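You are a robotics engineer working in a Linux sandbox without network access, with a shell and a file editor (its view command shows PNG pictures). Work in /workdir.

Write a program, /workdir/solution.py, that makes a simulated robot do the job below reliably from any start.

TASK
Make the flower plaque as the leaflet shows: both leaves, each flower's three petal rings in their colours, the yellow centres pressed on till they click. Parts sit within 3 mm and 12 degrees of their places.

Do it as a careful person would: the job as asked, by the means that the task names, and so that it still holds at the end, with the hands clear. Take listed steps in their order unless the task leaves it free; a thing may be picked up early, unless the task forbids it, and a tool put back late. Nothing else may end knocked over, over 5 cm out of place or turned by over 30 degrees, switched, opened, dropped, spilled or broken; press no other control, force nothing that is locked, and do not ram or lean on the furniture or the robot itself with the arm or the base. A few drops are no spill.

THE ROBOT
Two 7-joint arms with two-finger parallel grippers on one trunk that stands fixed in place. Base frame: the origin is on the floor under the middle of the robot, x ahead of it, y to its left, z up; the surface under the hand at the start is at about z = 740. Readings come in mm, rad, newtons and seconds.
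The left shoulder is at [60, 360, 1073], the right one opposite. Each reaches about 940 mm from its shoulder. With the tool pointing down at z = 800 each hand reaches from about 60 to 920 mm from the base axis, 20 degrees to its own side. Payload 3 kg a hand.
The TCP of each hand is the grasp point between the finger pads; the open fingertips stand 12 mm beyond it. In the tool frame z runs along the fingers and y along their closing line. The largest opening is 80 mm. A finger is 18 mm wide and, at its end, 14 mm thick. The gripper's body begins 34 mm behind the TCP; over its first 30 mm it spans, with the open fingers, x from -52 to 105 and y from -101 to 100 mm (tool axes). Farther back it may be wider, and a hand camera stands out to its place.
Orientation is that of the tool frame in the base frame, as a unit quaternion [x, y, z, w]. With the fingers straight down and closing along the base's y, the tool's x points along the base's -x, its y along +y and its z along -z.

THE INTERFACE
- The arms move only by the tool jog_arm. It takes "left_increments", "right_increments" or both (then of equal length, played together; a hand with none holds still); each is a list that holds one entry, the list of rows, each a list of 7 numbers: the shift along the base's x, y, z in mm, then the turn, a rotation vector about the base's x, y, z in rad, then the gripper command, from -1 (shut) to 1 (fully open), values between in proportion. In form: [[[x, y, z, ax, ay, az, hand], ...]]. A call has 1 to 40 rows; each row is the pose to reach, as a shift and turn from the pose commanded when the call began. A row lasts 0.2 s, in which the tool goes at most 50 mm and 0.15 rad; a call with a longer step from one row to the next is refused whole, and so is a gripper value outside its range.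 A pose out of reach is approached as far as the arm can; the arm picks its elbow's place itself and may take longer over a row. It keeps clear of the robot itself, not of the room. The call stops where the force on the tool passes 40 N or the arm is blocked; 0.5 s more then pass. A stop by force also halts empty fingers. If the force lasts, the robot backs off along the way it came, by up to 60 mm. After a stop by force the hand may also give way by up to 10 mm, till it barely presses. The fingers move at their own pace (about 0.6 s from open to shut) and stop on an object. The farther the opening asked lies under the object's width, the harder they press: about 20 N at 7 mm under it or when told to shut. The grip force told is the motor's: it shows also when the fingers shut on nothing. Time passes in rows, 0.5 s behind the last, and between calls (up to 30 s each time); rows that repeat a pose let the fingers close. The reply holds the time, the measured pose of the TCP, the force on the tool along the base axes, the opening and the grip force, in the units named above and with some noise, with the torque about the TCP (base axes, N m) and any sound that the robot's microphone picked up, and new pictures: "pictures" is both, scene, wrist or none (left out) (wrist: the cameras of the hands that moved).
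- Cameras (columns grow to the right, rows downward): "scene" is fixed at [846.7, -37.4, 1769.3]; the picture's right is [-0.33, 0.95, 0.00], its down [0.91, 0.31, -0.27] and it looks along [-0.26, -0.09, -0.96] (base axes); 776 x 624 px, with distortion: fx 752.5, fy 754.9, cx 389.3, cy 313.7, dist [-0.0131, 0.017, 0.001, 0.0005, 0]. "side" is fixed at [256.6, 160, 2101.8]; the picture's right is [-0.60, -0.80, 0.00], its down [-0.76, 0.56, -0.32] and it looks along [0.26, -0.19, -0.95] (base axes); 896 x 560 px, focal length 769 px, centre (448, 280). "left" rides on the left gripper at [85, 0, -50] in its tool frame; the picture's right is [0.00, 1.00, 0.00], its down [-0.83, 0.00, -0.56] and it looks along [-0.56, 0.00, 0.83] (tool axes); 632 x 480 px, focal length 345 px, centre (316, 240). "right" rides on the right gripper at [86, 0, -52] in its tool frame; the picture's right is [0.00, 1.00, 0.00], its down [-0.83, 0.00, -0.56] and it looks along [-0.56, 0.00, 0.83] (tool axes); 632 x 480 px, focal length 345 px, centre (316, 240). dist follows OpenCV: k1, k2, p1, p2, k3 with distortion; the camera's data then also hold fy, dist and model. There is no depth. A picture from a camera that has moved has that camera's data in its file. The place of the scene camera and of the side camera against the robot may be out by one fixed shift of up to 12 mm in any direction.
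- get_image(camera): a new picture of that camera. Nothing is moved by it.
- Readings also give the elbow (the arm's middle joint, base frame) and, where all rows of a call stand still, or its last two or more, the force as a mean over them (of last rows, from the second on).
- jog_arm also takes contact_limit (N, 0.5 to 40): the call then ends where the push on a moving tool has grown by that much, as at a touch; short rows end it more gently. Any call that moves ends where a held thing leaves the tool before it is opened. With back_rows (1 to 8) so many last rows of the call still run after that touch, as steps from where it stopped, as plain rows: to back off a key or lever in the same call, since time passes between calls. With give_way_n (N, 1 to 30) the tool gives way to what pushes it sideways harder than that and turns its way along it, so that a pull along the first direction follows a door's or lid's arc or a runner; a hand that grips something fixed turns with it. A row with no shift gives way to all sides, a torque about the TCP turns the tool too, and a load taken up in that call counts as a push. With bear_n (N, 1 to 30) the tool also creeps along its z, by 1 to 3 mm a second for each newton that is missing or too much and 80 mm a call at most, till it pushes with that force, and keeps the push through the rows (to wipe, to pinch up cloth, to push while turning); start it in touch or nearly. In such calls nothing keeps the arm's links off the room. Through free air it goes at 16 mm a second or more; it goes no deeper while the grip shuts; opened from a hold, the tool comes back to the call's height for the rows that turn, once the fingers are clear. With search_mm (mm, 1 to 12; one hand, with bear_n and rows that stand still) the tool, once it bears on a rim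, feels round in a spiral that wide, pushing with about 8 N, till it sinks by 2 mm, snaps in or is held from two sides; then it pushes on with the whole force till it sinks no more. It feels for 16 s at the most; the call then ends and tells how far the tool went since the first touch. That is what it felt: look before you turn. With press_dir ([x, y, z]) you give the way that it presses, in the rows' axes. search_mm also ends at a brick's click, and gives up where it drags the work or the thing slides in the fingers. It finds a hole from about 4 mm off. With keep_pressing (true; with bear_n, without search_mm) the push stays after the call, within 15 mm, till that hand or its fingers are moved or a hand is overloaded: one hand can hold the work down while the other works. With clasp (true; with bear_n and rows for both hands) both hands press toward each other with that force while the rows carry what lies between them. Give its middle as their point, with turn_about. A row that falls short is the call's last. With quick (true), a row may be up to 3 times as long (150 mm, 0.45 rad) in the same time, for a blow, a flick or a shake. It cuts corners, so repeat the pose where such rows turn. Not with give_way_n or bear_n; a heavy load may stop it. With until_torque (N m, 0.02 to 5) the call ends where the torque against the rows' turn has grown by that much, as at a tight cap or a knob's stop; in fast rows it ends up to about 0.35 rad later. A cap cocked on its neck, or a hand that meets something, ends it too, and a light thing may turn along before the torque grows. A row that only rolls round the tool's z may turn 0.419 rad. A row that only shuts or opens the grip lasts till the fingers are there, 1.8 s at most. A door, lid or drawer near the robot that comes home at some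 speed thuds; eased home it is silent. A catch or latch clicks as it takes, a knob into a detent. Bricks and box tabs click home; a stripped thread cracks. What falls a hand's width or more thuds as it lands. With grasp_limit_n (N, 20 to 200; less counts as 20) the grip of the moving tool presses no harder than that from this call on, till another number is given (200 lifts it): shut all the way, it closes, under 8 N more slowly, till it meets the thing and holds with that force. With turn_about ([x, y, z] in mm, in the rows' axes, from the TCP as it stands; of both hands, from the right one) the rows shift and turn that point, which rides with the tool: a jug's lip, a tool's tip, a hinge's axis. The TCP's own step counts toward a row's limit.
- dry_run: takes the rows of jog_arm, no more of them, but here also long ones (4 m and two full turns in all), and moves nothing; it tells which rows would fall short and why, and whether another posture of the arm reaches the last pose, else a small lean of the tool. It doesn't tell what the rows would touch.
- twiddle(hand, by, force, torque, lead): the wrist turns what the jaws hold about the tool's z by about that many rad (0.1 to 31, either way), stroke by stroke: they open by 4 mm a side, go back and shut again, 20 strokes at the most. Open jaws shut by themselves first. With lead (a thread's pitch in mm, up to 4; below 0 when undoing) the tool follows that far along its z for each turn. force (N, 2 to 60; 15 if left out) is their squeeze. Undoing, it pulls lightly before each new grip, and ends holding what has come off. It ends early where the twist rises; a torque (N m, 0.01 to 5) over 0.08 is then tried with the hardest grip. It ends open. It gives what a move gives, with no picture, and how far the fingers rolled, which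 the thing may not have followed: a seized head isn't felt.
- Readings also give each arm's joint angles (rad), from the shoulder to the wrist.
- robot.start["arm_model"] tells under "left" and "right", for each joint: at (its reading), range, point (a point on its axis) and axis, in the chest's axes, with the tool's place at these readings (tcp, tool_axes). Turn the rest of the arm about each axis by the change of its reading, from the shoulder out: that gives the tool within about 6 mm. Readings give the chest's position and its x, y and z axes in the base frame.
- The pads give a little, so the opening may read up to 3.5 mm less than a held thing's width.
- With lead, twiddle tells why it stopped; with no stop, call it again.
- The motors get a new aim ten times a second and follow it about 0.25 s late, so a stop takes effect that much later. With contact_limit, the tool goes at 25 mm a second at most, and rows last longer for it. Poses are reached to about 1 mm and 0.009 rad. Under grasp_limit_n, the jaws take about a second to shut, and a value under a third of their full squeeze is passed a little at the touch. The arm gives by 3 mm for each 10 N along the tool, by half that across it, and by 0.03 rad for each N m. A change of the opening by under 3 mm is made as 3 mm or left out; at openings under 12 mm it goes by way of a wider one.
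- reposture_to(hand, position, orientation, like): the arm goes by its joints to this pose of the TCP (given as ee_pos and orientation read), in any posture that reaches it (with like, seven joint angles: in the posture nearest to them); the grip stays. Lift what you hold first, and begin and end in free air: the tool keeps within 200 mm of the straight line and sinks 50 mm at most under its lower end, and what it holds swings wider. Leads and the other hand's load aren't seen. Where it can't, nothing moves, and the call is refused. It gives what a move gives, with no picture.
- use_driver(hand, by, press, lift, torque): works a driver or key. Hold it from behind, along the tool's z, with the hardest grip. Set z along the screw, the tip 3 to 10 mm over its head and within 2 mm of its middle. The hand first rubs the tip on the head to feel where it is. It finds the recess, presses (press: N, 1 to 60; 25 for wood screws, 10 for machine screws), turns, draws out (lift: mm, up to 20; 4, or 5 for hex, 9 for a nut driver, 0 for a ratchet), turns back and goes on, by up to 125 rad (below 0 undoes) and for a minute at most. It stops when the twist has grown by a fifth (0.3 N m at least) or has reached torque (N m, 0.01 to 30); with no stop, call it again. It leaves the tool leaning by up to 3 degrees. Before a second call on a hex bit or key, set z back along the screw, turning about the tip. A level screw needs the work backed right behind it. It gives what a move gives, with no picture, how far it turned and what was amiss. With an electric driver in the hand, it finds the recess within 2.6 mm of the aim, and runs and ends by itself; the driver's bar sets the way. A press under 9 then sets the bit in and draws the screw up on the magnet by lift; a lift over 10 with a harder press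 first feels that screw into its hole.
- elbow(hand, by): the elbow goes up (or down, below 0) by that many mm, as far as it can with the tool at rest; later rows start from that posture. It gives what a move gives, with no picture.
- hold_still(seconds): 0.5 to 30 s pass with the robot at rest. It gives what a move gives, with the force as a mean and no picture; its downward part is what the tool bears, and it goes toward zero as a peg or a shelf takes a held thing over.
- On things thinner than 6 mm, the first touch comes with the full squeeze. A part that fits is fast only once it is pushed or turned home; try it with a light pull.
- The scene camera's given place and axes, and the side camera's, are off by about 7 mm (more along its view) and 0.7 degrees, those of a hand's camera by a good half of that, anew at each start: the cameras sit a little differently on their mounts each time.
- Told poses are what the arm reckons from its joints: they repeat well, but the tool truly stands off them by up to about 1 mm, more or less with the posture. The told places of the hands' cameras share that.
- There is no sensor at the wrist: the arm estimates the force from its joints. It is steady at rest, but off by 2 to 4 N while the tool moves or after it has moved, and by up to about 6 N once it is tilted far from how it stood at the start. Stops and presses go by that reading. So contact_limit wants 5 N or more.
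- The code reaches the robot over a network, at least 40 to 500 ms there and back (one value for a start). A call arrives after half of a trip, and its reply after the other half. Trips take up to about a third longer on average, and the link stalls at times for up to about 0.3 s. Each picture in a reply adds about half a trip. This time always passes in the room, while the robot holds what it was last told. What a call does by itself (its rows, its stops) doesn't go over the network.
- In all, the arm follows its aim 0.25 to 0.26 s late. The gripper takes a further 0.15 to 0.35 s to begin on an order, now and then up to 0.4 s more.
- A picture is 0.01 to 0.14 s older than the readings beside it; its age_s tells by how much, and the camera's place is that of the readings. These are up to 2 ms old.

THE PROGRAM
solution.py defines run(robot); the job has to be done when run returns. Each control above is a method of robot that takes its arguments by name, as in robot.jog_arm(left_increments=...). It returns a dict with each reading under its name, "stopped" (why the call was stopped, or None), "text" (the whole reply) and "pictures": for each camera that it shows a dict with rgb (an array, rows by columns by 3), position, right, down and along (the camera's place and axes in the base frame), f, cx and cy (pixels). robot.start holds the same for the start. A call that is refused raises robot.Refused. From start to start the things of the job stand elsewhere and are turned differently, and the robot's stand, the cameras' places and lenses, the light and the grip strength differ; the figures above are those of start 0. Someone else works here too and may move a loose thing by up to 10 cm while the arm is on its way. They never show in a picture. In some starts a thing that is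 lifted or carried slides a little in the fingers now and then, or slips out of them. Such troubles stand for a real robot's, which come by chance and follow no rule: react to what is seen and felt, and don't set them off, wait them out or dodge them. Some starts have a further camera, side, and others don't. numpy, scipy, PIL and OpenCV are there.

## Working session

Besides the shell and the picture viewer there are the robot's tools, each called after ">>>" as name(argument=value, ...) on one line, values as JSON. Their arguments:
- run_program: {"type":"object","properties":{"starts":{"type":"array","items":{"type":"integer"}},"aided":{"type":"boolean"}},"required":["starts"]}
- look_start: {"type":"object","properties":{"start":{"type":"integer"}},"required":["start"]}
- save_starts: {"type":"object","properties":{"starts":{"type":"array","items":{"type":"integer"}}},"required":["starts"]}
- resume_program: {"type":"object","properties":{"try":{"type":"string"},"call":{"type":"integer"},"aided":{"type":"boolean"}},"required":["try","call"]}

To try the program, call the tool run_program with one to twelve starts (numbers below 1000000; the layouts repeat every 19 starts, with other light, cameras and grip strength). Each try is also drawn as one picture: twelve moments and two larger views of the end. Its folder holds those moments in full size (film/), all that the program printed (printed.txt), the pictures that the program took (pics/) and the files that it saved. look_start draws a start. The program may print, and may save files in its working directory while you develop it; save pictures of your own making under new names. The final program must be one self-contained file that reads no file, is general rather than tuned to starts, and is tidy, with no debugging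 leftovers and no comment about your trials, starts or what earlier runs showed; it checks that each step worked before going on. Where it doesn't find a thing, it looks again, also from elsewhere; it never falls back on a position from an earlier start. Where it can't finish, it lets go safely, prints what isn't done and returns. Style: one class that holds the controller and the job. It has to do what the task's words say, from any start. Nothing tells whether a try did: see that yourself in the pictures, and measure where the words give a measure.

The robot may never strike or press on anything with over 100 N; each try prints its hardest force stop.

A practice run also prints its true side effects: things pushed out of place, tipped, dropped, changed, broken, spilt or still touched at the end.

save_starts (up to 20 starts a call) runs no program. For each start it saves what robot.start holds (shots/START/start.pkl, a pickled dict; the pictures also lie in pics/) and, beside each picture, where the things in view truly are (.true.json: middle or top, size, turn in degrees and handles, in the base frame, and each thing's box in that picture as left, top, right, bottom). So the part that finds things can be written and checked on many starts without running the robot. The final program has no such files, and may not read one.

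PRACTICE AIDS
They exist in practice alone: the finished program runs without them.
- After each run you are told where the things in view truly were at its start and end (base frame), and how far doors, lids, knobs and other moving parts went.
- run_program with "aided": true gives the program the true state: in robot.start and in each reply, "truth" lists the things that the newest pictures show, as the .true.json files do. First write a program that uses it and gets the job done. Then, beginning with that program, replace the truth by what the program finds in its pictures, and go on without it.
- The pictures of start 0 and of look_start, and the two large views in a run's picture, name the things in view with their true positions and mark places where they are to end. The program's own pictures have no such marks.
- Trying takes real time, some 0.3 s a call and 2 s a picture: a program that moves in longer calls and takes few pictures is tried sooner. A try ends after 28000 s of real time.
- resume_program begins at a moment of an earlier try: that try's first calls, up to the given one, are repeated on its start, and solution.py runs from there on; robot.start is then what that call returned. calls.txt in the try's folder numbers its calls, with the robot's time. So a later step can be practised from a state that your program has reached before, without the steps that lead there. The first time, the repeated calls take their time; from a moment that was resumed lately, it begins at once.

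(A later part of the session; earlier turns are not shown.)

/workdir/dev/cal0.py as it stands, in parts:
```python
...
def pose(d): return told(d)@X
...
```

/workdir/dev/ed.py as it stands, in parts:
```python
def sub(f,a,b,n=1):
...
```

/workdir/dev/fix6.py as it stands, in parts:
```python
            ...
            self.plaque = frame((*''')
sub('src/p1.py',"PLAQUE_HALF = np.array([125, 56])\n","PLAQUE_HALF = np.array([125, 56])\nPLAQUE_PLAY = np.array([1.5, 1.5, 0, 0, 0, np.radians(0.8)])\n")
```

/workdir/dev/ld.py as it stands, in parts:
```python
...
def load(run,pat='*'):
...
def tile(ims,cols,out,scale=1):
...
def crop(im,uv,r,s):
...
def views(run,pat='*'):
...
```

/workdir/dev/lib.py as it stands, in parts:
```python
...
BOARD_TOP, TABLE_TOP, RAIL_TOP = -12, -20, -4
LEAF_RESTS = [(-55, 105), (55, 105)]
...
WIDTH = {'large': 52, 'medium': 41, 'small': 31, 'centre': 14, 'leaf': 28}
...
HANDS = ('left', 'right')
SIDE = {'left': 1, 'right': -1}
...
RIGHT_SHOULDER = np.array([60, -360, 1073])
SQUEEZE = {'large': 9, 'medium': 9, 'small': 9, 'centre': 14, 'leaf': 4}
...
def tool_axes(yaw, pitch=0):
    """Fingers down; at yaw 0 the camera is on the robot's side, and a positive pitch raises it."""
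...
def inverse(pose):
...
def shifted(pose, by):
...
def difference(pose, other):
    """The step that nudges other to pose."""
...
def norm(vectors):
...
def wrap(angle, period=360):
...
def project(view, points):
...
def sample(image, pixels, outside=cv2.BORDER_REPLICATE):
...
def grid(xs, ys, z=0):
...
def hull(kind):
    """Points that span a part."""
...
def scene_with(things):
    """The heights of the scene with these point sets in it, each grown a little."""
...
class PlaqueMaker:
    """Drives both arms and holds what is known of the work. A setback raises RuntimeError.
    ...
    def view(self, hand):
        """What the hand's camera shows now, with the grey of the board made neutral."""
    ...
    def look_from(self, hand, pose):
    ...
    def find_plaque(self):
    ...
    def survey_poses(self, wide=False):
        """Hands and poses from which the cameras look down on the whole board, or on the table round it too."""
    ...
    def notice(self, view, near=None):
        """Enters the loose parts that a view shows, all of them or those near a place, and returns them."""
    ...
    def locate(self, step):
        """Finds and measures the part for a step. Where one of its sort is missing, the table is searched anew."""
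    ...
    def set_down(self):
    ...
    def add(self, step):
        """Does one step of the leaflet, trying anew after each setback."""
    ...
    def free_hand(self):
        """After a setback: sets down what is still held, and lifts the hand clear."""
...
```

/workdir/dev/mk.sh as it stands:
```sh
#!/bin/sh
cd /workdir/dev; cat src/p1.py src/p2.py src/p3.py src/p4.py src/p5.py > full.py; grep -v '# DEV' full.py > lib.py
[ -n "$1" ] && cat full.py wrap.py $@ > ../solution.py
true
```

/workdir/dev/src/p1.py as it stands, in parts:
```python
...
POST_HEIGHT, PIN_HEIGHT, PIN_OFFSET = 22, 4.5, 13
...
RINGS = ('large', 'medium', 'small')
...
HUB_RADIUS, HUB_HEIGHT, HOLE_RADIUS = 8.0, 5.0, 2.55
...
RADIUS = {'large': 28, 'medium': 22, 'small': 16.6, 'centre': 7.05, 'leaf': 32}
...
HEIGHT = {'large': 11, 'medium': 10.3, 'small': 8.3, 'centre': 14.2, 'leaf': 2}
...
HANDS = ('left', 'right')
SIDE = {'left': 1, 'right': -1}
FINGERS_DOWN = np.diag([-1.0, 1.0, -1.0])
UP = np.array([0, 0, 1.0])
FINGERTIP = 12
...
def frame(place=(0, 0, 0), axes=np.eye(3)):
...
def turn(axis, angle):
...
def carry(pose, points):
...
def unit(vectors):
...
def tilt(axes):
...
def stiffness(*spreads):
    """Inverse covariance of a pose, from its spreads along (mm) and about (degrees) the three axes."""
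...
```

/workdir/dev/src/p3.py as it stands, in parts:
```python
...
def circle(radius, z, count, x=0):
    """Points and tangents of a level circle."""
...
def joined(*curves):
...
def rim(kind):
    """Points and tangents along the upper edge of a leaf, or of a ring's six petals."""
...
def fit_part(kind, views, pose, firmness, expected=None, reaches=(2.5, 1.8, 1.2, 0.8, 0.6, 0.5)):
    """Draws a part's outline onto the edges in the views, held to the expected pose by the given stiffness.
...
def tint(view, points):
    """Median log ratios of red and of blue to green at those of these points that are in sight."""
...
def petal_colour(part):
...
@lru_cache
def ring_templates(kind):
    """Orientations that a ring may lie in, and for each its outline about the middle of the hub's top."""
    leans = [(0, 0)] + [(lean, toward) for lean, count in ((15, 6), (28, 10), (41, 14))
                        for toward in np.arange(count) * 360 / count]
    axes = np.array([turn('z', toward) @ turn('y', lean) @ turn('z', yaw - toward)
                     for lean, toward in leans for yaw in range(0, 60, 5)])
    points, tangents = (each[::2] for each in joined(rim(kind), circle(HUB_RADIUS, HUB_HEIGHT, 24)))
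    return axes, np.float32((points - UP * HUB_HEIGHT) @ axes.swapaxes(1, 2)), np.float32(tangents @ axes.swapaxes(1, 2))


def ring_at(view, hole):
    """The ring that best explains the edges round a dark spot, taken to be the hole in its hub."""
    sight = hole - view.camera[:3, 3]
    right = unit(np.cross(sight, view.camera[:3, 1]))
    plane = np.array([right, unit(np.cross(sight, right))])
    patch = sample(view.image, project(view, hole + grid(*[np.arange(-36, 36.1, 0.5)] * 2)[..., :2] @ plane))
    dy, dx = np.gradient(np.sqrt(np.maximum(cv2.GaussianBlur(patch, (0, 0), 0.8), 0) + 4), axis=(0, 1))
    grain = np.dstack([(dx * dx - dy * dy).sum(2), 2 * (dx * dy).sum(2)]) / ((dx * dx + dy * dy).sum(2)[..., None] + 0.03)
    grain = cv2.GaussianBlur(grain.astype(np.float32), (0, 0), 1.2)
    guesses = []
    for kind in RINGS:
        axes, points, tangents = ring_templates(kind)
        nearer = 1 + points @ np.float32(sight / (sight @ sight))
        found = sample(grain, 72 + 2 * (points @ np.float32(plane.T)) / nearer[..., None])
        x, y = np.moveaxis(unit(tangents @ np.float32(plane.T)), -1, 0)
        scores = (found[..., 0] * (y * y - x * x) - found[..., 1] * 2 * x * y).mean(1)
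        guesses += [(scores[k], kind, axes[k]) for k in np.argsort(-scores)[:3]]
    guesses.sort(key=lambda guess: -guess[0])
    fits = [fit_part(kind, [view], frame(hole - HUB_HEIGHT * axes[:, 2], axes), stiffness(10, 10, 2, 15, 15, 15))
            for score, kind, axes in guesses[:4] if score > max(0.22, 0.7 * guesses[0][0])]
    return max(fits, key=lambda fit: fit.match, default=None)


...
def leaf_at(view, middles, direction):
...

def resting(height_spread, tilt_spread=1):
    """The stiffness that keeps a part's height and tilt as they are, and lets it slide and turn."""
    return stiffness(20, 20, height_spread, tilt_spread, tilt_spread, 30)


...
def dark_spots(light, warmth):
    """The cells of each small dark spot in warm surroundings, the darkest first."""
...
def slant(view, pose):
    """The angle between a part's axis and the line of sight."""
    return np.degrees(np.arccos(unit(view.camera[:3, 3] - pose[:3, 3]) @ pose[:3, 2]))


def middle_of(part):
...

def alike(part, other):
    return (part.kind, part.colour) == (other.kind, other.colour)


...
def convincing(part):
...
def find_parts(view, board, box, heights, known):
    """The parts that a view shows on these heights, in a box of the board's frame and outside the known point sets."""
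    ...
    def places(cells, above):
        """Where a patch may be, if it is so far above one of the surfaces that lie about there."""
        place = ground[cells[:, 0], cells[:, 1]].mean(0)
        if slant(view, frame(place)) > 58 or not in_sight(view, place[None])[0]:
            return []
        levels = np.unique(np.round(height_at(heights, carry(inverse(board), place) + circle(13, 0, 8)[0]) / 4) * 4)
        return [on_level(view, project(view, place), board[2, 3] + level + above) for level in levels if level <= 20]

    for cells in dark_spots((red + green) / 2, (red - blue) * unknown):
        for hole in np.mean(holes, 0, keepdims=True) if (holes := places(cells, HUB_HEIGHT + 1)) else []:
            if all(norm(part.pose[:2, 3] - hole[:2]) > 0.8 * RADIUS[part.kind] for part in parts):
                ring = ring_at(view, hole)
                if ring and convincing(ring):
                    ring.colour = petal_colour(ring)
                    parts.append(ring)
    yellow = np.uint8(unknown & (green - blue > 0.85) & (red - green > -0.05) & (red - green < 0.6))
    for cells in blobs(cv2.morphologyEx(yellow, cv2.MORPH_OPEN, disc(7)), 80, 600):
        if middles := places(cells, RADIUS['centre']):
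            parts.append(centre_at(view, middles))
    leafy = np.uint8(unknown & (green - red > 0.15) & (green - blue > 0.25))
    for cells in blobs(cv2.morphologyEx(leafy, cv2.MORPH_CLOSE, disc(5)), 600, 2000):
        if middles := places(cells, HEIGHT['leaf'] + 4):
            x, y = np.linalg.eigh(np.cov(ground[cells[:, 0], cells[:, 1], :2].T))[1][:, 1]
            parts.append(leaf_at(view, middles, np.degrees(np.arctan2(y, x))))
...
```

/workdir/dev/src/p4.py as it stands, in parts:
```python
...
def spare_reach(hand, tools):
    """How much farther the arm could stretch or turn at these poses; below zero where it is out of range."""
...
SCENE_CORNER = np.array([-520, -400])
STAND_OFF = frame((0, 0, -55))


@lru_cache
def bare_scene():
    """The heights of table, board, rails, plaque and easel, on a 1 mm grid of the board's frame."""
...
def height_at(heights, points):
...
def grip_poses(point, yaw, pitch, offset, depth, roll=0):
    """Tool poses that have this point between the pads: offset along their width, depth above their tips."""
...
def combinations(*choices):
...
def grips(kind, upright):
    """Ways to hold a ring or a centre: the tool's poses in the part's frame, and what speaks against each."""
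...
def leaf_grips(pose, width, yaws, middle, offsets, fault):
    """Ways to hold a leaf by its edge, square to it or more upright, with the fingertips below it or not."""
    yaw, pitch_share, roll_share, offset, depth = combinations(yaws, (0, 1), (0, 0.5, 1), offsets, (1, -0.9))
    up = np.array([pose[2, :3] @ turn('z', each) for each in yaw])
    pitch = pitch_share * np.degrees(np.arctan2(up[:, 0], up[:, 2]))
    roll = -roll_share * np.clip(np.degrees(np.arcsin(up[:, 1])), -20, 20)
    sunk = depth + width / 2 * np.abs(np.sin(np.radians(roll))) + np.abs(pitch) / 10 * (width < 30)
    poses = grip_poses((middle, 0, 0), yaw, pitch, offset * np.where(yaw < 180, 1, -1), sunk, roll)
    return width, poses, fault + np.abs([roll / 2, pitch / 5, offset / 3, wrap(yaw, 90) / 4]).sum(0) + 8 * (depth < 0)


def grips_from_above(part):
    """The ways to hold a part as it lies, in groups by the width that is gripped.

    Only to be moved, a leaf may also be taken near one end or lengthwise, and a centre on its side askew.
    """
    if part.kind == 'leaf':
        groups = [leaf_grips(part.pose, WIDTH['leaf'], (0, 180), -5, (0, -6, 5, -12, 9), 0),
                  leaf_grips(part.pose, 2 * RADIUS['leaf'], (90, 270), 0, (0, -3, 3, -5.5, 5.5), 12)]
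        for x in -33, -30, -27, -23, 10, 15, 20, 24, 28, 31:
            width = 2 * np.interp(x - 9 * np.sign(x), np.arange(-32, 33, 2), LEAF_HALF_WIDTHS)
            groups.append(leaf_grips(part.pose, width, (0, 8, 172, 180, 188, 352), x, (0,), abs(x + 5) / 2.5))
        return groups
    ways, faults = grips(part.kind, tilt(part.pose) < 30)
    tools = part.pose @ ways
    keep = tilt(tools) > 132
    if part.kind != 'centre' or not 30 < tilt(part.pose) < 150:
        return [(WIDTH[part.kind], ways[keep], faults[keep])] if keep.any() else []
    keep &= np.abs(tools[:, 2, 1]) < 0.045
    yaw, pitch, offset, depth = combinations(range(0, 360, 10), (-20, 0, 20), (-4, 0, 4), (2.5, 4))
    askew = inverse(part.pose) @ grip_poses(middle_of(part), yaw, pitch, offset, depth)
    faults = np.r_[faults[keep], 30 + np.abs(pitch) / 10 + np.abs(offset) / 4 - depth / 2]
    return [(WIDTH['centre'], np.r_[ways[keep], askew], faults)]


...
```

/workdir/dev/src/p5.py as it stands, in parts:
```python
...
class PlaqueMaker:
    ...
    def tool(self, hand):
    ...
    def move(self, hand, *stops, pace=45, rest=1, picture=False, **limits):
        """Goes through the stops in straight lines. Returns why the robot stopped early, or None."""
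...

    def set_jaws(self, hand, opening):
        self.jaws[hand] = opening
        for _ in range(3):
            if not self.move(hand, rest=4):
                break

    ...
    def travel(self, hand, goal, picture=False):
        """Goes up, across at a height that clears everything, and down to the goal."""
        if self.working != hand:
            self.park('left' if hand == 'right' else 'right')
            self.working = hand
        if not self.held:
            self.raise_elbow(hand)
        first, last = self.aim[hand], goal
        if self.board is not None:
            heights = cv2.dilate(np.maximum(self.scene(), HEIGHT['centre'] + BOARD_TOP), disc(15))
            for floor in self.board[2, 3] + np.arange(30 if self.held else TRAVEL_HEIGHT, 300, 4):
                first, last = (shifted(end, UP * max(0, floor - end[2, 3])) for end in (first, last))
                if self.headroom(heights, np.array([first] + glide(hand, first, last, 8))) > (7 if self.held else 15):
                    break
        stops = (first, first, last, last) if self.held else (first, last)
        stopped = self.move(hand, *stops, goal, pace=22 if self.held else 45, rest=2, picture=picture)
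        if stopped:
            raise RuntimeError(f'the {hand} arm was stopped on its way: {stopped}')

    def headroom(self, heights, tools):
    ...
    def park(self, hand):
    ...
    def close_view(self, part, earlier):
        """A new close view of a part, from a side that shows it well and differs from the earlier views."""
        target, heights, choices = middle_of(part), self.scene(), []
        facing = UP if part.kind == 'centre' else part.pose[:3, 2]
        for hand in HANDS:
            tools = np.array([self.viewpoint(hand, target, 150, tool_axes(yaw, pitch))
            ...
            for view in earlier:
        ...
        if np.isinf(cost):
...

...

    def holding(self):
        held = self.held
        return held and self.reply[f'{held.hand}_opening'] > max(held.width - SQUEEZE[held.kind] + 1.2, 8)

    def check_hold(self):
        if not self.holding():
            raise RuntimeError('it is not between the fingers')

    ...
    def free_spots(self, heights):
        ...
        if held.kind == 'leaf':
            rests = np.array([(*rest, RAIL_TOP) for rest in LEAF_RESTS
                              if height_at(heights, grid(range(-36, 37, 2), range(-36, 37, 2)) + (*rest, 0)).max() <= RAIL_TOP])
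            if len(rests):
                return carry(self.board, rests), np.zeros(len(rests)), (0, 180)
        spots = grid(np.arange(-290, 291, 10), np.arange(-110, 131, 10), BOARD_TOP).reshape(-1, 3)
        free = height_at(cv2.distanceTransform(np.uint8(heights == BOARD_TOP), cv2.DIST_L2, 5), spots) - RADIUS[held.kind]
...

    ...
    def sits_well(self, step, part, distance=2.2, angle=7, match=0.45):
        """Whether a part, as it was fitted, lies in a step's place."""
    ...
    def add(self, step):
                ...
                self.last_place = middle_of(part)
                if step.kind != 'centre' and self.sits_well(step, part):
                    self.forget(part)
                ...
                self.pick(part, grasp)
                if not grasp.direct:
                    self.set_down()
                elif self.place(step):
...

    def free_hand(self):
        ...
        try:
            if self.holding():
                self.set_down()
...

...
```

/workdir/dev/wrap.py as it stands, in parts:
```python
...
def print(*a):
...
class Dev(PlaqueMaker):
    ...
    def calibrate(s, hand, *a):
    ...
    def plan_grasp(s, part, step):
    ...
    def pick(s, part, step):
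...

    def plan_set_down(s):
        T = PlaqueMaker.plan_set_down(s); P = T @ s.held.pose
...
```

View /workdir/dev/a.png

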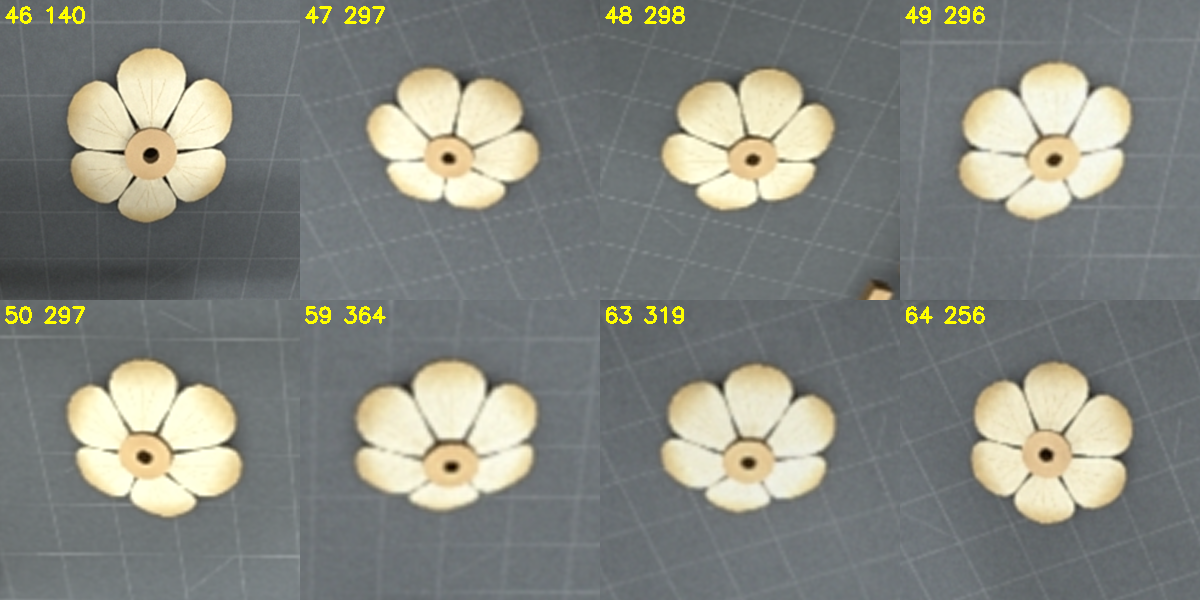

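```bash
cd /workdir/dev; cat > q.py <<'E'
from ld import *
import re
for d in sorted(glob.glob('/workdir/runs/0*')):
    f=d+'/calls.pkl'
    if not os.path.exists(f): continue
    L=pickle.load(open(f,'rb')); seen=set(); slips=[]
    for k,(n,kw,r) in enumerate(L):
        if r.get('stopped') and 'left the tool' in r['stopped']: slips.append(k)
        for t in r.get('truth') or []:
            if t.get('tilt',0)>50 and 'centre' not in t['name']:
                key=(t['name'],tuple(t['centre']),t['tilt'])
                if key not in seen: seen.add(key); print('   ',os.path.basename(d),k,key)
    if slips: print(os.path.basename(d),'slips',slips,len(L))
E
python3 q.py
```

```text
009_start10 slips [183] 277
    011_start15 90 ('die-cut leaf', (714.0, -188.0, 763.0), 139)
    011_start15 91 ('die-cut leaf', (717.0, -187.0, 757.0), 180)
011_start15 slips [37, 79] 167
011_start17 slips [38] 151
011_start6 slips [46, 167] 278
012_start16 slips [103] 213
013_start0 slips [163, 181] 250
013_start1 slips [202] 232
013_start4 slips [103] 171
014_start7 slips [133, 149] 294
    015_start11 104 ('large cream petal ring', (670.0, 18.0, 754.0), 180)
015_start11 slips [104] 148
015_start12 slips [58] 480
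```

```bash
cd /workdir/dev; cat > q.py <<'E'
from ld import *; import lib; from lib import *
P=np.array([717,-187,757.])
ims=[]
for v in views('011_start15'):
    if v.call>=91:
        uv=project(v,P); d=norm(P-v.camera[:3,3])
        if 20<uv[0]<612 and 20<uv[1]<460 and d<400:
            im=crop(v.rgb,uv,60*345/d,300/(120*345/d)); cv2.putText(im,f'{v.n} {d:.0f}',(4,22),0,0.7,(255,255,0),2); ims.append(im)
            c=np.log(sample(v.image,project(v,P[None])[None])[0,0]+4); print(v.n,c,c[0]-c[1],c[2]-c[1])
tile(ims[:8],4,'a.png')
E
python3 q.py | head -20; grep -n -e '!' -e == /workdir/runs/011_start15/log.txt | cut -c1-200 | head
```

```text
35 [4.87  4.779 4.576] 0.090305805 -0.20319843
40 [5.458 5.398 5.233] 0.06014204 -0.16485262
41 [5.197 5.131 4.956] 0.06655407 -0.17491055
46 [5.326 5.264 5.101] 0.061671257 -0.16319418
47 [4.036 3.934 3.805] 0.1022017 -0.1282394
48 [5.189 5.121 4.955] 0.0671463 -0.16671085
49 [5.3   5.233 5.062] 0.06738567 -0.1712451
59 [5.43  5.372 5.208] 0.058728695 -0.16314936
60 [5.329 5.271 5.114] 0.05831909 -0.15676022
61 [5.422 5.365 5.196] 0.05698967 -0.16934395
63 [5.346 5.29  5.134] 0.055723667 -0.15618181
64 [5.201 5.137 4.975] 0.06390476 -0.16202545
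65 [5.053 4.988 4.821] 0.06528187 -0.16676712
67 [5.47  5.393 5.227] 0.07710981 -0.16561174
71 [5.491 5.41  5.249] 0.080449104 -0.16131735
74 [5.28  5.201 5.027] 0.07910442 -0.1742773
23:[101s c30 v20] == leaf 1
27:[122s c38 v22]     ! row 24 (right hand): the held thing left the tool [] [642.7, -80.5, 792.0] [1.1, 0.9, 0.8] 24.1
35:[156s c51 v25]     ! row 3 (right hand): contact [] [642.1, -83.4, 778.4] [0.3, -0.5, 4.4] 27.2
36:[158s c52 v25]     ! row 5 (right hand): contact [] [641.6, -83.2, 778.3] [-0.5, -0.8, 3.1] 27.2
41:[162s c55 v26]     ! row 3 (right hand): contact [] [641.6, -82.4, 778.3] [-0.5, -0.2, 5.1] 27.2
42:[164s c56 v26]     ! row 4 (right hand): contact [] [642.0, -83.4, 778.2] [-0.6, 0.4, 3.8] 27.2
47:[168s c59 v27]     ! row 5 (right hand): contact [] [642.1, -84.1, 775.9] [0.1, -0.4, 2.2] 27.2
59:[208s c77 v31]     ! row 5 (right hand): contact [] [641.3, -83.3, 775.8] [1.4, -0.9, 1.8] 27.2
60:[209s c78 v31]     ! row 4 (right hand): contact [] [641.7, -83.1, 775.7] [1.5, -1.4, 1.6] 27.2
66:[212s c80 v32]     ! row 23 (right hand): the held thing left the tool [] [714.6, -173.9, 827.6] [0.1, -0.2, 1.4] 24.1
```

View /workdir/dev/a.png

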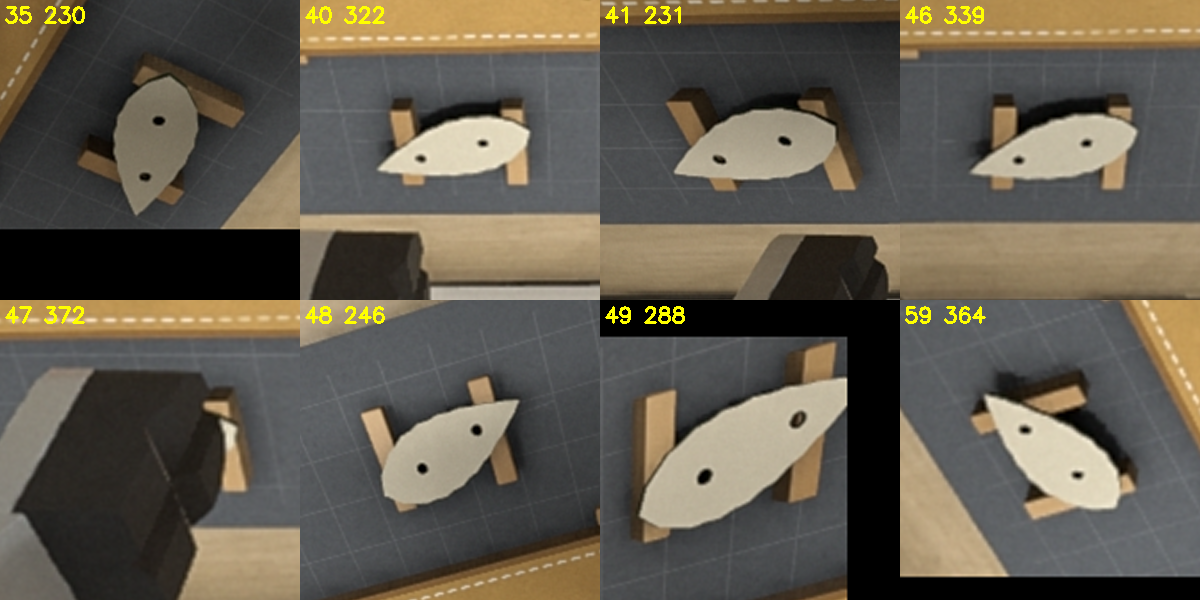

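```bash
cd /workdir/dev; cp -r src src_015; cat > fix7.py <<'E'
from ed import sub
# ---- constants
sub('src/p1.py', """SIDE = {'left': 1, 'right': -1}
""", """SIDE = {'left': 1, 'right': -1}
OTHER = {'left': 'right', 'right': 'left'}
""")
# ---- seeing
sub('src/p3.py', '''def ring_templates(kind):
    """Orientations that a ring may lie in, and for each its outline about the middle of the hub's top."""''',
'''def ring_templates(kind, flipped):
    """Orientations that a ring may lie in, and for each its outline about the upper mouth of its hole."""''')
sub('src/p3.py', '''turn('z', yaw - toward)
                     for lean, toward in leans for yaw in range(0, 60, 5)])
    points, tangents = (each[::2] for each in joined(rim(kind), circle(HUB_RADIUS, HUB_HEIGHT, 24)))
    return axes, np.float32((points - UP * HUB_HEIGHT) @ axes.swapaxes(1, 2)), np.float32(tangents @ axes.swapaxes(1, 2))


def ring_at(view, hole):
    """The ring that best explains the edges round a dark spot, taken to be the hole in its hub."""
''', '''turn('z', yaw - toward) @ turn('x', 180 * flipped)
                     for lean, toward in leans for yaw in range(0, 60, 5)])
    face = 0 if flipped else HUB_HEIGHT
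    points, tangents = (each[::2] for each in joined(rim(kind), circle(HUB_RADIUS, face, 24)))
    return axes, np.float32((points - UP * face) @ axes.swapaxes(1, 2)), np.float32(tangents @ axes.swapaxes(1, 2))


def ring_at(view, hole, flipped):
    """The ring, face up or down, that best explains the edges round a dark spot, taken to be the hole in its hub."""
''')
sub('src/p3.py', "ring_templates(kind)\n", "ring_templates(kind, flipped)\n")
sub('src/p3.py', """    fits = [fit_part(kind, [view], frame(hole - HUB_HEIGHT * axes[:, 2], axes), stiffness(10, 10, 2, 15, 15, 15))
""", """    face = 0 if flipped else HUB_HEIGHT
    fits = [fit_part(kind, [view], frame(hole - face * axes[:, 2], axes), stiffness(10, 10, 2, 15, 15, 15))
""")
sub('src/p3.py', """    return np.degrees(np.arccos(unit(view.camera[:3, 3] - pose[:3, 3]) @ pose[:3, 2]))
""", """    return np.degrees(np.arccos(abs(unit(view.camera[:3, 3] - pose[:3, 3]) @ pose[:3, 2])))
""")
sub('src/p3.py', '''def alike(part, other):''', '''def face_down(part):
    """Whether a ring or a leaf lies upside down. A leaf's outline is the same either way, but its back is pale."""
    if part.kind == 'leaf':
        return tint(part.views[-1], carry(part.pose, rim('leaf')[0] * (0.8, 0.6, 1)))[0] > -0.05
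    return part.kind in RINGS and tilt(part.pose) > 90


def alike(part, other):''')
sub('src/p3.py', '''    for cells in dark_spots((red + green) / 2, (red - blue) * unknown):
        for hole in np.mean(holes, 0, keepdims=True) if (holes := places(cells, HUB_HEIGHT + 1)) else []:
            if all(norm(part.pose[:2, 3] - hole[:2]) > 0.8 * RADIUS[part.kind] for part in parts):
                ring = ring_at(view, hole)
                if ring and convincing(ring):
                    ring.colour = petal_colour(ring)
                    parts.append(ring)
''', '''    other_holes = []
    for cells in dark_spots((red + green) / 2, (red - blue) * unknown):
        holes = [np.mean(found, 0) for above in (HUB_HEIGHT + 1, HEIGHT['medium']) if (found := places(cells, above))]
        if holes and all(norm(part.pose[:2, 3] - holes[0][:2]) > 0.8 * RADIUS[part.kind] for part in parts):
            rings = [ring_at(view, hole, flipped) for flipped, hole in enumerate(holes)]
            rings = [ring for ring in rings if ring and convincing(ring)]
            if rings:
                parts.append(max(rings, key=lambda ring: ring.match - slant_to_level(ring) / 300))
                parts[-1].colour = petal_colour(parts[-1])
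            else:
                other_holes.append(cells)
    for first, second in pairs(other_holes, 2):
        x, y, _ = ground[first[0, 0], first[0, 1]] - ground[second[0, 0], second[0, 1]]
        if abs(norm(first.mean(0) - second.mean(0)) - 2 * PIN_OFFSET) < 3:
            if middles := places(np.array([first[0], second[0]]), HEIGHT['leaf']):
                parts.append(leaf_at(view, middles, np.degrees(np.arctan2(y, x))))
''')
E
python3 fix7.py; cat ed.py
```

```text
def sub(f,a,b,n=1):
    f='/workdir/dev/'+f
    s=open(f).read(); assert s.count(a)>=1,(f,a); assert n==0 or s.count(a)==n,(f,a,s.count(a)); open(f,'w').write(s.replace(a,b))
```

```bash
cd /workdir/dev; cat > fix8.py <<'E'
from ed import sub
s=open('src/p3.py').read()
a=s.index('    other_holes = []'); b=s.index('    yellow = np.uint8')
s=s[:a]+'''    spots = []
    for cells in dark_spots((red + green) / 2, (red - blue) * unknown):
        holes = [np.mean(found, 0) for above in (HUB_HEIGHT + 1, HEIGHT['medium']) if (found := places(cells, above))]
        if holes and all(norm(part.pose[:2, 3] - holes[0][:2]) > 0.8 * RADIUS[part.kind] for part in parts):
            rings = [ring_at(view, hole, flipped) for flipped, hole in enumerate(holes)]
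            rings = [ring for ring in rings if ring and convincing(ring)]
            if rings:
                parts.append(max(rings, key=lambda ring: ring.match - abs(wrap(tilt(ring.pose), 180)) / 300))
                parts[-1].colour = petal_colour(parts[-1])
            else:
                spots.append(holes[0])
    backs = [leaf_between(view, *pair) for pair in product(spots, repeat=2) if abs(norm(pair[1] - pair[0]) - 2 * PIN_OFFSET) < 3]
    parts += filter(face_down, backs)
'''+s[b:]
open('src/p3.py','w').write(s)
sub('src/p3.py','''def resting(height''','''def leaf_between(view, stem_hole, tip_hole):
    x, y, _ = tip_hole - stem_hole
    pose = frame((stem_hole + tip_hole) / 2 - UP * HEIGHT['leaf'], turn('z', np.degrees(np.arctan2(y, x))))
    return fit_part('leaf', [view], pose, resting(3, 8))


def resting(height''')
# ---- grips
s=open('src/p4.py').read()
a=s.index("        groups = [leaf_grips"); b=s.index("    ways, faults = grips(part.kind")
s=s[:a]+'''        return [leaf_grips(part.pose, WIDTH['leaf'], (0, 180), -5, (0, -6, 5, -12, 9), 0),
                leaf_grips(part.pose, 2 * RADIUS['leaf'], (90, 270), 0, (0, -3, 3, -5.5, 5.5), 12)]
    if face_down(part):
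        yaw, pitch, offset, depth = combinations(range(0, 360, 10), (-8, 0, 8), (-3, 0, 3), (3.2,))
        faults = np.abs(wrap(yaw - 30, 60)) / 10 + np.abs(pitch) / 8 + np.abs(offset) / 3
        return [(2 * HUB_RADIUS, OVER @ grip_poses((0, 0, 0), yaw, pitch, offset, depth), faults)]
'''+s[b:]
open('src/p4.py','w').write(s)
sub('src/p4.py',"""    Only to be moved, a leaf may also be taken near one end or lengthwise, and a centre on its side askew.
""","""    Only to be moved, a leaf may also be taken lengthwise, an upside-down ring by its hub, and a lying centre askew.
""")
sub('src/p4.py',"""STAND_OFF = frame((0, 0, -55))
""","""STAND_OFF = frame((0, 0, -55))
OVER = frame(axes=turn('x', 180))
""")
sub('src/p4.py',"""yaw, pitch_share, roll_share, offset, depth = combinations(yaws,""","""yaw, pitch_share, roll_share, offset, depth = combinations(yaws,""")
sub('src/p4.py',"np.abs([roll / 2, pitch / 5, offset / 3, wrap(yaw, 90) / 4])","np.abs([roll / 2, pitch / 5, offset / 3])")
# ---- the job
sub('src/p5.py','''    def set_jaws(self''','''    def go(self, hand, *stops, **options):
        """A move on which nothing is to be touched or lost."""
        stopped = self.move(hand, *stops, **options)
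        if stopped:
            raise RuntimeError(f'the {hand} arm was stopped on its way: {stopped}')

    def set_jaws(self''')
sub('src/p5.py',"""self.park('left' if hand == 'right' else 'right')""","self.park(OTHER[hand])")
sub('src/p5.py',"""        stopped = self.move(hand, *stops, goal, pace=22 if self.held else 45, rest=2, picture=picture)
        if stopped:
            raise RuntimeError(f'the {hand} arm was stopped on its way: {stopped}')
""","""        self.go(hand, *stops, goal, pace=22 if self.held else 45, rest=2, picture=picture)
""")
sub('src/p5.py',"facing = UP if part.kind == 'centre' else part.pose[:3, 2]","facing = UP if part.kind == 'centre' else part.pose[:3, 2] * np.sign(part.pose[2, 2])")
sub('src/p5.py','''    def holding(self):
        held = self.held
        return held''','''    def turn_over(self):
        """Passes the held part, which is upside down, to the other hand, which takes it from the opposite side."""
        held, giver, taker = self.held, self.held.hand, OTHER[self.held.hand]
        meeting = {hand: frame((600, 0, self.board[2, 3] + 150), turn('x', -90 * SIDE[hand]) @ tool_axes(45)) for hand in HANDS}
        leaf = held.kind == 'leaf'
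        in_hand = held.pose @ shifted(OVER, UP * HEIGHT['leaf']) if leaf else held.pose
        yaws, *rest = combinations(range(0, 360, 90 if leaf else 60), (0,), (0,), (4,))
        ways = grip_poses((0, 0, HEIGHT[held.kind] - 0.6), yaws, *rest)
        offers = [meeting[taker] @ inverse(in_hand @ way) for way in ways]
        k = np.argmin([norm(difference(offer, meeting[giver])[3:]) for offer in offers])
        width = 2 * RADIUS['leaf'] if leaf and yaws[k] % 180 else WIDTH[held.kind]
        taken = Record(hand=taker, kind=held.kind, colour=held.colour, pose=inverse(ways[k]), width=width)
        self.go(giver, shifted(self.aim[giver], UP * (offers[k] - self.aim[giver])[2, 3]), offers[k], pace=22, rest=2)
        take = self.tool(giver) @ in_hand @ ways[k]
        self.jaws[taker] = width + 16
        try:
            self.go(taker, take @ frame((0, 0, -150)), take @ frame((0, 0, -20)))
            self.go(taker, take, pace=4, rest=2, contact_limit=10)
            self.set_jaws(taker, width - SQUEEZE[held.kind])
            self.check_hold(taken)
            self.held, self.working = taken, taker
        finally:
            idle = OTHER[self.working]
            self.set_jaws(idle, self.reply[f'{idle}_opening'] + 14)
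            self.move(idle, self.aim[idle] @ frame((0, 0, -20)), pace=6, rest=0)
            self.move(idle, self.aim[idle] @ frame((0, 0, -130)), rest=0)
            self.park(idle)

    def holding(self, held):
        return held''')
sub('src/p5.py','''    def check_hold(self):
        if not self.holding():''','''    def check_hold(self, held=None):
        if not self.holding(held or self.held):''')
sub('src/p5.py',"if self.holding():","if self.holding(self.held):")
sub('src/p5.py',"""                if step.kind != 'centre' and self.sits_well(step, part):""","""                if step.kind != 'centre' and not face_down(part) and self.sits_well(step, part):""")
sub('src/p5.py',"""                if not grasp.direct:
""","""                if face_down(part):
                    self.turn_over()
                if face_down(part) or not grasp.direct:
""")
sub('src/p5.py',"""            rests = np.array([(*rest, RAIL_TOP) for rest in LEAF_RESTS
                              if height_at(heights, grid(range(-36, 37, 2), range(-36, 37, 2)) + (*rest, 0)).max() <= RAIL_TOP])
            if len(rests):
                return carry(self.board, rests), np.zeros(len(rests)), (0, 180)
""","""            rests = [carry(self.board, (*rest, RAIL_TOP)) for rest in LEAF_RESTS
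                     if height_at(heights, grid(range(-36, 37, 2), range(-36, 37, 2)) + (*rest, 0)).max() <= RAIL_TOP]
            rests = [rest for rest in rests if spare_reach(held.hand, frame(rest, tool_axes(0))) > 12]
            if rests:
                return np.array(rests), np.zeros(len(rests)), (0, 180)
""")
E
python3 fix8.py; ./mk.sh; cat > q.py <<'E'
from ld import *; import lib, time; from lib import *
def show(run,lo,hi):
    for v in views(run):
        if lo<=v.n<=hi and v.board is not None and v.who in('locate','make','close_view'):
            t=time.time(); ps=find_parts(v,v.board,((0,-70),(480,250)),bare_scene(),[])
            for p in ps:
                if face_down(p): print(run,v.n,p.kind,p.colour,middle_of(p),'%.0f m %.2f d %.0f t %.1f'%(tilt(p.pose),p.match,norm(v.camera[:3,3]-p.pose[:3,3]),time.time()-t))
show('015_start11',44,76); show('011_start15',33,76)
E
python3 q.py
```

```text
015_start11 45 large cream [669.436  18.053 754.014] 180 m 0.88 d 159 t 0.9
015_start11 46 large cream [669.966  17.797 754.188] 180 m 0.95 d 134 t 0.7
015_start11 47 large cream [668.722  18.69  751.915] 180 m 0.71 d 295 t 0.9
015_start11 48 large cream [668.362  17.145 752.056] 180 m 0.75 d 296 t 0.9
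015_start11 49 large cream [671.671  18.466 752.255] 179 m 0.75 d 294 t 1.2
015_start11 50 large cream [671.039  16.941 751.766] 180 m 0.79 d 295 t 0.9
015_start11 51 large cream [668.487  21.741 751.53 ] 180 m 0.61 d 410 t 1.1
015_start11 59 large cream [673.327  18.006 751.791] 180 m 0.64 d 364 t 1.2
015_start11 63 large cream [671.405  19.9   752.194] 179 m 0.69 d 317 t 1.2
015_start11 64 large cream [670.873  18.128 752.802] 179 m 0.84 d 253 t 0.7
015_start11 68 large cream [669.022  20.404 751.841] 179 m 0.68 d 328 t 1.2
015_start11 69 large cream [669.289  18.608 752.779] 180 m 0.82 d 261 t 0.8
015_start11 70 large cream [672.651  16.997 751.75 ] 179 m 0.65 d 369 t 0.6
015_start11 72 large cream [669.988  17.822 752.956] 180 m 0.85 d 259 t 0.6
015_start11 73 large cream [670.143  15.865 751.882] 180 m 0.70 d 333 t 0.6
015_start11 74 large cream [669.144  17.558 752.495] 179 m 0.82 d 272 t 1.0
015_start11 75 large cream [668.587  16.218 751.882] 180 m 0.71 d 343 t 0.5
011_start15 35 leaf None [ 717.286 -186.55   755.821] 0 m 0.97 d 231 t 0.6
011_start15 41 leaf None [ 716.97  -186.491  756.126] 0 m 0.96 d 232 t 0.8
011_start15 46 leaf None [ 717.611 -186.251  756.07 ] 0 m 0.94 d 341 t 1.1
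011_start15 48 leaf None [ 717.355 -186.598  755.91 ] 1 m 0.96 d 248 t 0.7
011_start15 49 leaf None [ 717.267 -187.565  755.179] 1 m 0.97 d 291 t 1.3
011_start15 59 leaf None [ 717.01  -186.031  756.105] 0 m 0.94 d 366 t 1.0
011_start15 60 leaf None [ 717.327 -186.509  755.981] 0 m 0.95 d 302 t 1.1
011_start15 61 leaf None [ 716.744 -186.637  756.461] 0 m 0.96 d 295 t 1.2
011_start15 63 leaf None [ 716.972 -186.377  756.084] 1 m 0.94 d 327 t 0.8
011_start15 64 leaf None [ 717.149 -186.697  756.27 ] 1 m 0.94 d 253 t 1.1
011_start15 71 leaf None [ 716.593 -187.543  756.161] 1 m 0.93 d 351 t 1.1
011_start15 74 leaf None [ 716.583 -187.145  756.536] 0 m 0.93 d 310 t 1.0
```

```bash
cd /workdir/dev; nproc; cat > q.py <<'E'
import os; os.environ['OMP_NUM_THREADS']='1'; os.environ['OPENBLAS_NUM_THREADS']='1'
from ld import *; import lib, time; from lib import *
from multiprocessing import Pool
cv2.setNumThreads(1)
def show(run):
    out=[]; n=0
    for v in views(run+'/../'+run):
        if v.board is not None and v.who in('locate','make','close_view','custom'):
            n+=1
            known=[carry(v.plaque@s['place'],circle(HUB_RADIUS,HUB_HEIGHT,8)[0] if s['colour'] else hull(s['kind'])) for s in v.done]
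            H=scene_with([carry(inverse(v.board)@v.plaque@s['place'],hull(s['kind'])) for s in v.done])
            for p in find_parts(v,v.board,((0,-70),(480,250)),H,known):
                if face_down(p) and carry(inverse(v.board),p.pose[:3,3])[1]<182:
                    t=min(v.truth,key=lambda t:norm(np.array(t['centre'])-middle_of(p)))
                    if not(t.get('tilt',0)>150 and norm(np.array(t['centre'])-middle_of(p))<8): out.append(f"{run} {v.n} {p.kind} {p.colour} {middle_of(p).round()} {tilt(p.pose):.0f} m {p.match:.2f} d {norm(v.camera[:3,3]-p.pose[:3,3]):.0f} | {t['name']} {t['centre']} {t.get('tilt')}")
    return run,n,out
def views(run):
    import ld
    run=run.split('/')[0]; o=[]
    for f in sorted(glob.glob(f'/workdir/runs/{run}/v*.pkl')):
        v=Record(**pickle.load(open(f,'rb'))); v.image=cv2.GaussianBlur(v.rgb.astype(np.float32),(0,0),0.7)/v.white.astype(np.float32); v.n=int(os.path.basename(f)[1:4]); yield v
runs=[os.path.basename(d) for d in sorted(glob.glob('/workdir/runs/01[15]*'))]
with Pool(os.cpu_count()) as P:
    for run,n,out in P.imap(show,runs):
        print(run,n,len(out)); [print('  ',o) for o in out[:4]]
E
time python3 q.py
```

```text
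2
011_start14 27 2
   011_start14 76 leaf None [574. -39. 783.] 5 m 0.56 d 190 | flower centre [600.0, -64.0, 783.0] 0
   011_start14 76 leaf None [579. -40. 780.] 5 m 0.57 d 196 | flower centre [600.0, -64.0, 783.0] 0
011_start15 48 0
011_start16 30 0
011_start17 43 0
011_start2 34 0
011_start4 9 0
011_start5 38 0
011_start6 38 0
015_start1 77 0
015_start11 51 0
015_start12 82 1
   015_start12 120 leaf None [ 701. -303.  773.] 5 m 0.55 d 153 | small cream petal ring [699.0, -309.0, 774.0] 0
015_start13 36 0
015_start18 36 0
015_start7 53 0
real	4m9.956s
user	7m42.180s
sys	0m4.175s
```

```bash
cd /workdir/dev; python3 - <<'E'
from ed import sub
sub('src/p3.py',"    parts += filter(face_down, backs)\n","    parts += [leaf for leaf in backs if leaf.match > 0.7 and face_down(leaf)]\n")
sub('wrap.py',"    def plan_set_down(s):","""    def turn_over(s):
        g = s.held.hand; t = s.reply['t']
        PlaqueMaker.turn_over(s); print('  ! turned over', g, s.reply[s.held.hand + '_opening'], 'in', round(s.reply['t'] - t))

    def plan_set_down(s):""")
E
cat > flip.py <<'E'


def flip(j, step):
    """Lays a part upside down on purpose."""
    j.last_place, j.failed_grasps = RIGHT_SHOULDER, []
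    j.tag = 'flip ' + step.name; print('==', j.tag)
    part = j.locate(step); j.pick(part, j.plan_grasp(part, step))
    if step.kind == 'leaf':
        j.turn_over()
    else:
        global grip_poses
        plain, w = grip_poses, WIDTH[step.kind]
        grip_poses = lambda point, yaw, pitch, offset, depth: OVER @ plain((0, 0, 0), yaw + 30, pitch, offset, depth * 0 + 3)
        WIDTH[step.kind] = 16
        try: j.turn_over()
        finally: grip_poses = plain; WIDTH[step.kind] = w
        j.held.pose = j.held.pose @ shifted(OVER, UP * HEIGHT[step.kind])
    j.set_down()


def custom(j):
    j.find_plaque()
    j.calibrate('right', [(-20, 0), (-20, -25), (-80, -12), (70, -12), (160, 18), (160, -5)], 230, False)
    j.calibrate('left', [(0, -12), (0, -28), (50, -20), (-50, -20)], 280, True)
    for hand, pose in j.survey_poses():
        j.notice(j.look_from(hand, pose))
    k = int(abs(sum(j.robot.start['left_ee_pos'])) * 10) % 3
    chosen = [j.steps[0], j.steps[1], j.steps[2 + k], j.steps[5 + k], j.steps[8 + k]]
    j.steps = chosen + [s for s in j.steps if all(s is not c for c in chosen)]
    for step in chosen:
        try:
            if step is not chosen[1]: flip(j, step)
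        except RuntimeError as e:
            print('flip failed:', e); j.free_hand()
        j.add(step)
    j.park('right')
E
./mk.sh flip.py; python3 -c "import lib"
```

```text
(no output)
```

>>> run_program(starts=[0,3,8], aided=true)

```text
start 0: the program ran to its end; ended at 1047 s after 335 calls; force stops 0; side effects: none; picture: runs/016_start0/film.png
truly, at the start (base frame, mm): die-cut leaf middle [768.0, -75.0, 757.0], turned -87.0 degrees; die-cut leaf middle [768.0, -185.0, 757.0], turned -94.0 degrees; large pink petal ring middle [676.0, -397.0, 754.0], turned -3.0 degrees; large cream petal ring middle [763.0, 155.0, 754.0], turned -6.0 degrees; large purple petal ring middle [726.0, 41.0, 754.0], turned 172.0 degrees; medium cream petal ring middle [529.0, -85.0, 750.0], turned 110.0 degrees; medium purple petal ring middle [642.0, -322.0, 753.0], turned 55.0 degrees; medium pink petal ring middle [785.0, -396.0, 753.0], turned -58.0 degrees; small purple petal ring middle [814.0, -270.0, 752.0], turned 113.0 degrees; small pink petal ring middle [526.0, 42.0, 746.0], turned 160.0 degrees; small cream petal ring middle [608.0, -402.0, 752.0], turned -4.0 degrees; flower centre middle [577.0, -273.0, 755.0], turned -2.0 degrees; flower centre middle [547.0, 166.0, 755.0], turned -32.0 degrees; flower centre middle [619.0, 75.0, 755.0], turned -161.0 degrees; tag-shaped plaque middle [663.0, -130.0, 765.0], turned -90.0 degrees; flower project board middle [675.0, -130.0, 748.0], turned -90.0 degrees
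truly, at the end (base frame, mm): die-cut leaf middle [631.0, -146.0, 761.0], turned 98.0 degrees; die-cut leaf middle [694.0, -77.0, 761.0], turned 75.0 degrees; large pink petal ring middle [649.0, -64.0, 766.0], turned -30.0 degrees; large cream petal ring middle [763.0, 155.0, 754.0], turned -6.0 degrees; large purple petal ring middle [726.0, 41.0, 754.0], turned 172.0 degrees; medium cream petal ring middle [649.0, -64.0, 770.0], turned 60.0 degrees; medium purple petal ring middle [642.0, -322.0, 753.0], turned 55.0 degrees; medium pink petal ring middle [785.0, -396.0, 753.0], turned -58.0 degrees; small purple petal ring middle [649.0, -63.0, 774.0], turned -90.0 degrees; small pink petal ring middle [526.0, 42.0, 746.0], turned 160.0 degrees; small cream petal ring middle [608.0, -402.0, 752.0], turned -4.0 degrees; flower centre middle [577.0, -273.0, 755.0], turned -2.0 degrees; flower centre middle [547.0, 166.0, 755.0], turned -32.0 degrees; flower centre middle [619.0, 75.0, 755.0], turned -161.0 degrees
steps done 5 real 925 cpu 42

start 3: the program ran to its end; ended at 747 s after 255 calls; force stops 0; side effects: none; picture: runs/016_start3/film.png
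truly, at the start (base frame, mm): die-cut leaf middle [768.0, -75.0, 757.0], turned -87.0 degrees; die-cut leaf middle [768.0, -185.0, 757.0], turned -94.0 degrees; large pink petal ring middle [527.0, -249.0, 750.0], turned -20.0 degrees; large cream petal ring middle [710.0, 176.0, 754.0], turned -47.0 degrees; large purple petal ring middle [798.0, 21.0, 754.0], turned 72.0 degrees; medium cream petal ring middle [565.0, 155.0, 753.0], turned -37.0 degrees; medium purple petal ring middle [761.0, -399.0, 753.0], turned 69.0 degrees; medium pink petal ring middle [667.0, -431.0, 753.0], turned -89.0 degrees; small purple petal ring middle [770.0, -289.0, 752.0], turned 87.0 degrees; small pink petal ring middle [537.0, -5.0, 752.0], turned -36.0 degrees; small cream petal ring middle [543.0, -402.0, 752.0], turned 98.0 degrees; flower centre middle [585.0, -139.0, 755.0], turned 66.0 degrees; flower centre middle [523.0, -307.0, 747.0], turned -26.0 degrees; flower centre middle [646.0, 79.0, 755.0], turned 28.0 degrees; tag-shaped plaque middle [663.0, -130.0, 765.0], turned -90.0 degrees; flower project board middle [675.0, -130.0, 748.0], turned -90.0 degrees
truly, at the end (base frame, mm): die-cut leaf middle [630.0, -146.0, 761.0], turned 98.0 degrees; die-cut leaf middle [694.0, -76.0, 761.0], turned 75.0 degrees; large pink petal ring middle [527.0, -249.0, 750.0], turned -20.0 degrees; large cream petal ring middle [710.0, 176.0, 754.0], turned -47.0 degrees; large purple petal ring middle [649.0, -210.0, 766.0], turned -128.0 degrees; medium cream petal ring middle [565.0, 155.0, 753.0], turned -37.0 degrees; medium purple petal ring middle [761.0, -399.0, 753.0], turned 69.0 degrees; medium pink petal ring middle [649.0, -210.0, 770.0], turned 22.0 degrees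; small purple petal ring middle [770.0, -289.0, 752.0], turned 87.0 degrees; small pink petal ring middle [537.0, -5.0, 752.0], turned -36.0 degrees; small cream petal ring middle [649.0, -210.0, 774.0], turned -8.0 degrees; flower centre middle [585.0, -139.0, 755.0], turned 66.0 degrees; flower centre middle [523.0, -307.0, 747.0], turned -26.0 degrees; flower centre middle [646.0, 79.0, 755.0], turned 28.0 degrees
steps done 5 real 679 cpu 35

start 8: the program ran to its end; ended at 881 s after 290 calls; force stops 0; side effects: none; picture: runs/016_start8/film.png
truly, at the start (base frame, mm): die-cut leaf middle [768.0, -125.0, 757.0], turned -87.0 degrees; die-cut leaf middle [768.0, -235.0, 757.0], turned -94.0 degrees; large pink petal ring middle [549.0, -185.0, 754.0], turned 69.0 degrees; large cream petal ring middle [556.0, -85.0, 754.0], turned 25.0 degrees; large purple petal ring middle [786.0, 16.0, 754.0], turned -83.0 degrees; medium cream petal ring middle [521.0, 43.0, 746.0], turned -139.0 degrees; medium purple petal ring middle [745.0, -455.0, 753.0], turned 34.0 degrees; medium pink petal ring middle [548.0, -506.0, 750.0], turned 17.0 degrees; small purple petal ring middle [751.0, -388.0, 752.0], turned -87.0 degrees; small pink petal ring middle [612.0, 128.0, 752.0], turned 114.0 degrees; small cream petal ring middle [609.0, -355.0, 752.0], turned -51.0 degrees; flower centre middle [596.0, 15.0, 755.0], turned 139.0 degrees; flower centre middle [557.0, -275.0, 755.0], turned -123.0 degrees; flower centre middle [764.0, -533.0, 747.0], turned 158.0 degrees; tag-shaped plaque middle [663.0, -180.0, 765.0], turned -90.0 degrees; flower project board middle [675.0, -180.0, 748.0], turned -90.0 degrees
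truly, at the end (base frame, mm): die-cut leaf middle [631.0, -195.0, 761.0], turned 98.0 degrees; die-cut leaf middle [694.0, -127.0, 761.0], turned 75.0 degrees; large pink petal ring middle [549.0, -185.0, 754.0], turned 69.0 degrees; large cream petal ring middle [681.0, -186.0, 766.0], turned -139.0 degrees; large purple petal ring middle [786.0, 16.0, 754.0], turned -83.0 degrees; medium cream petal ring middle [521.0, 43.0, 746.0], turned -139.0 degrees; medium purple petal ring middle [681.0, -186.0, 770.0], turned -169.0 degrees; medium pink petal ring middle [548.0, -506.0, 750.0], turned 17.0 degrees; small purple petal ring middle [751.0, -388.0, 752.0], turned -87.0 degrees; small pink petal ring middle [680.0, -186.0, 774.0], turned 161.0 degrees; small cream petal ring middle [609.0, -355.0, 752.0], turned -51.0 degrees; flower centre middle [596.0, 15.0, 755.0], turned 139.0 degrees; flower centre middle [557.0, -275.0, 755.0], turned -123.0 degrees; flower centre middle [764.0, -533.0, 747.0], turned 158.0 degrees
steps done 5 real 790 cpu 30
```

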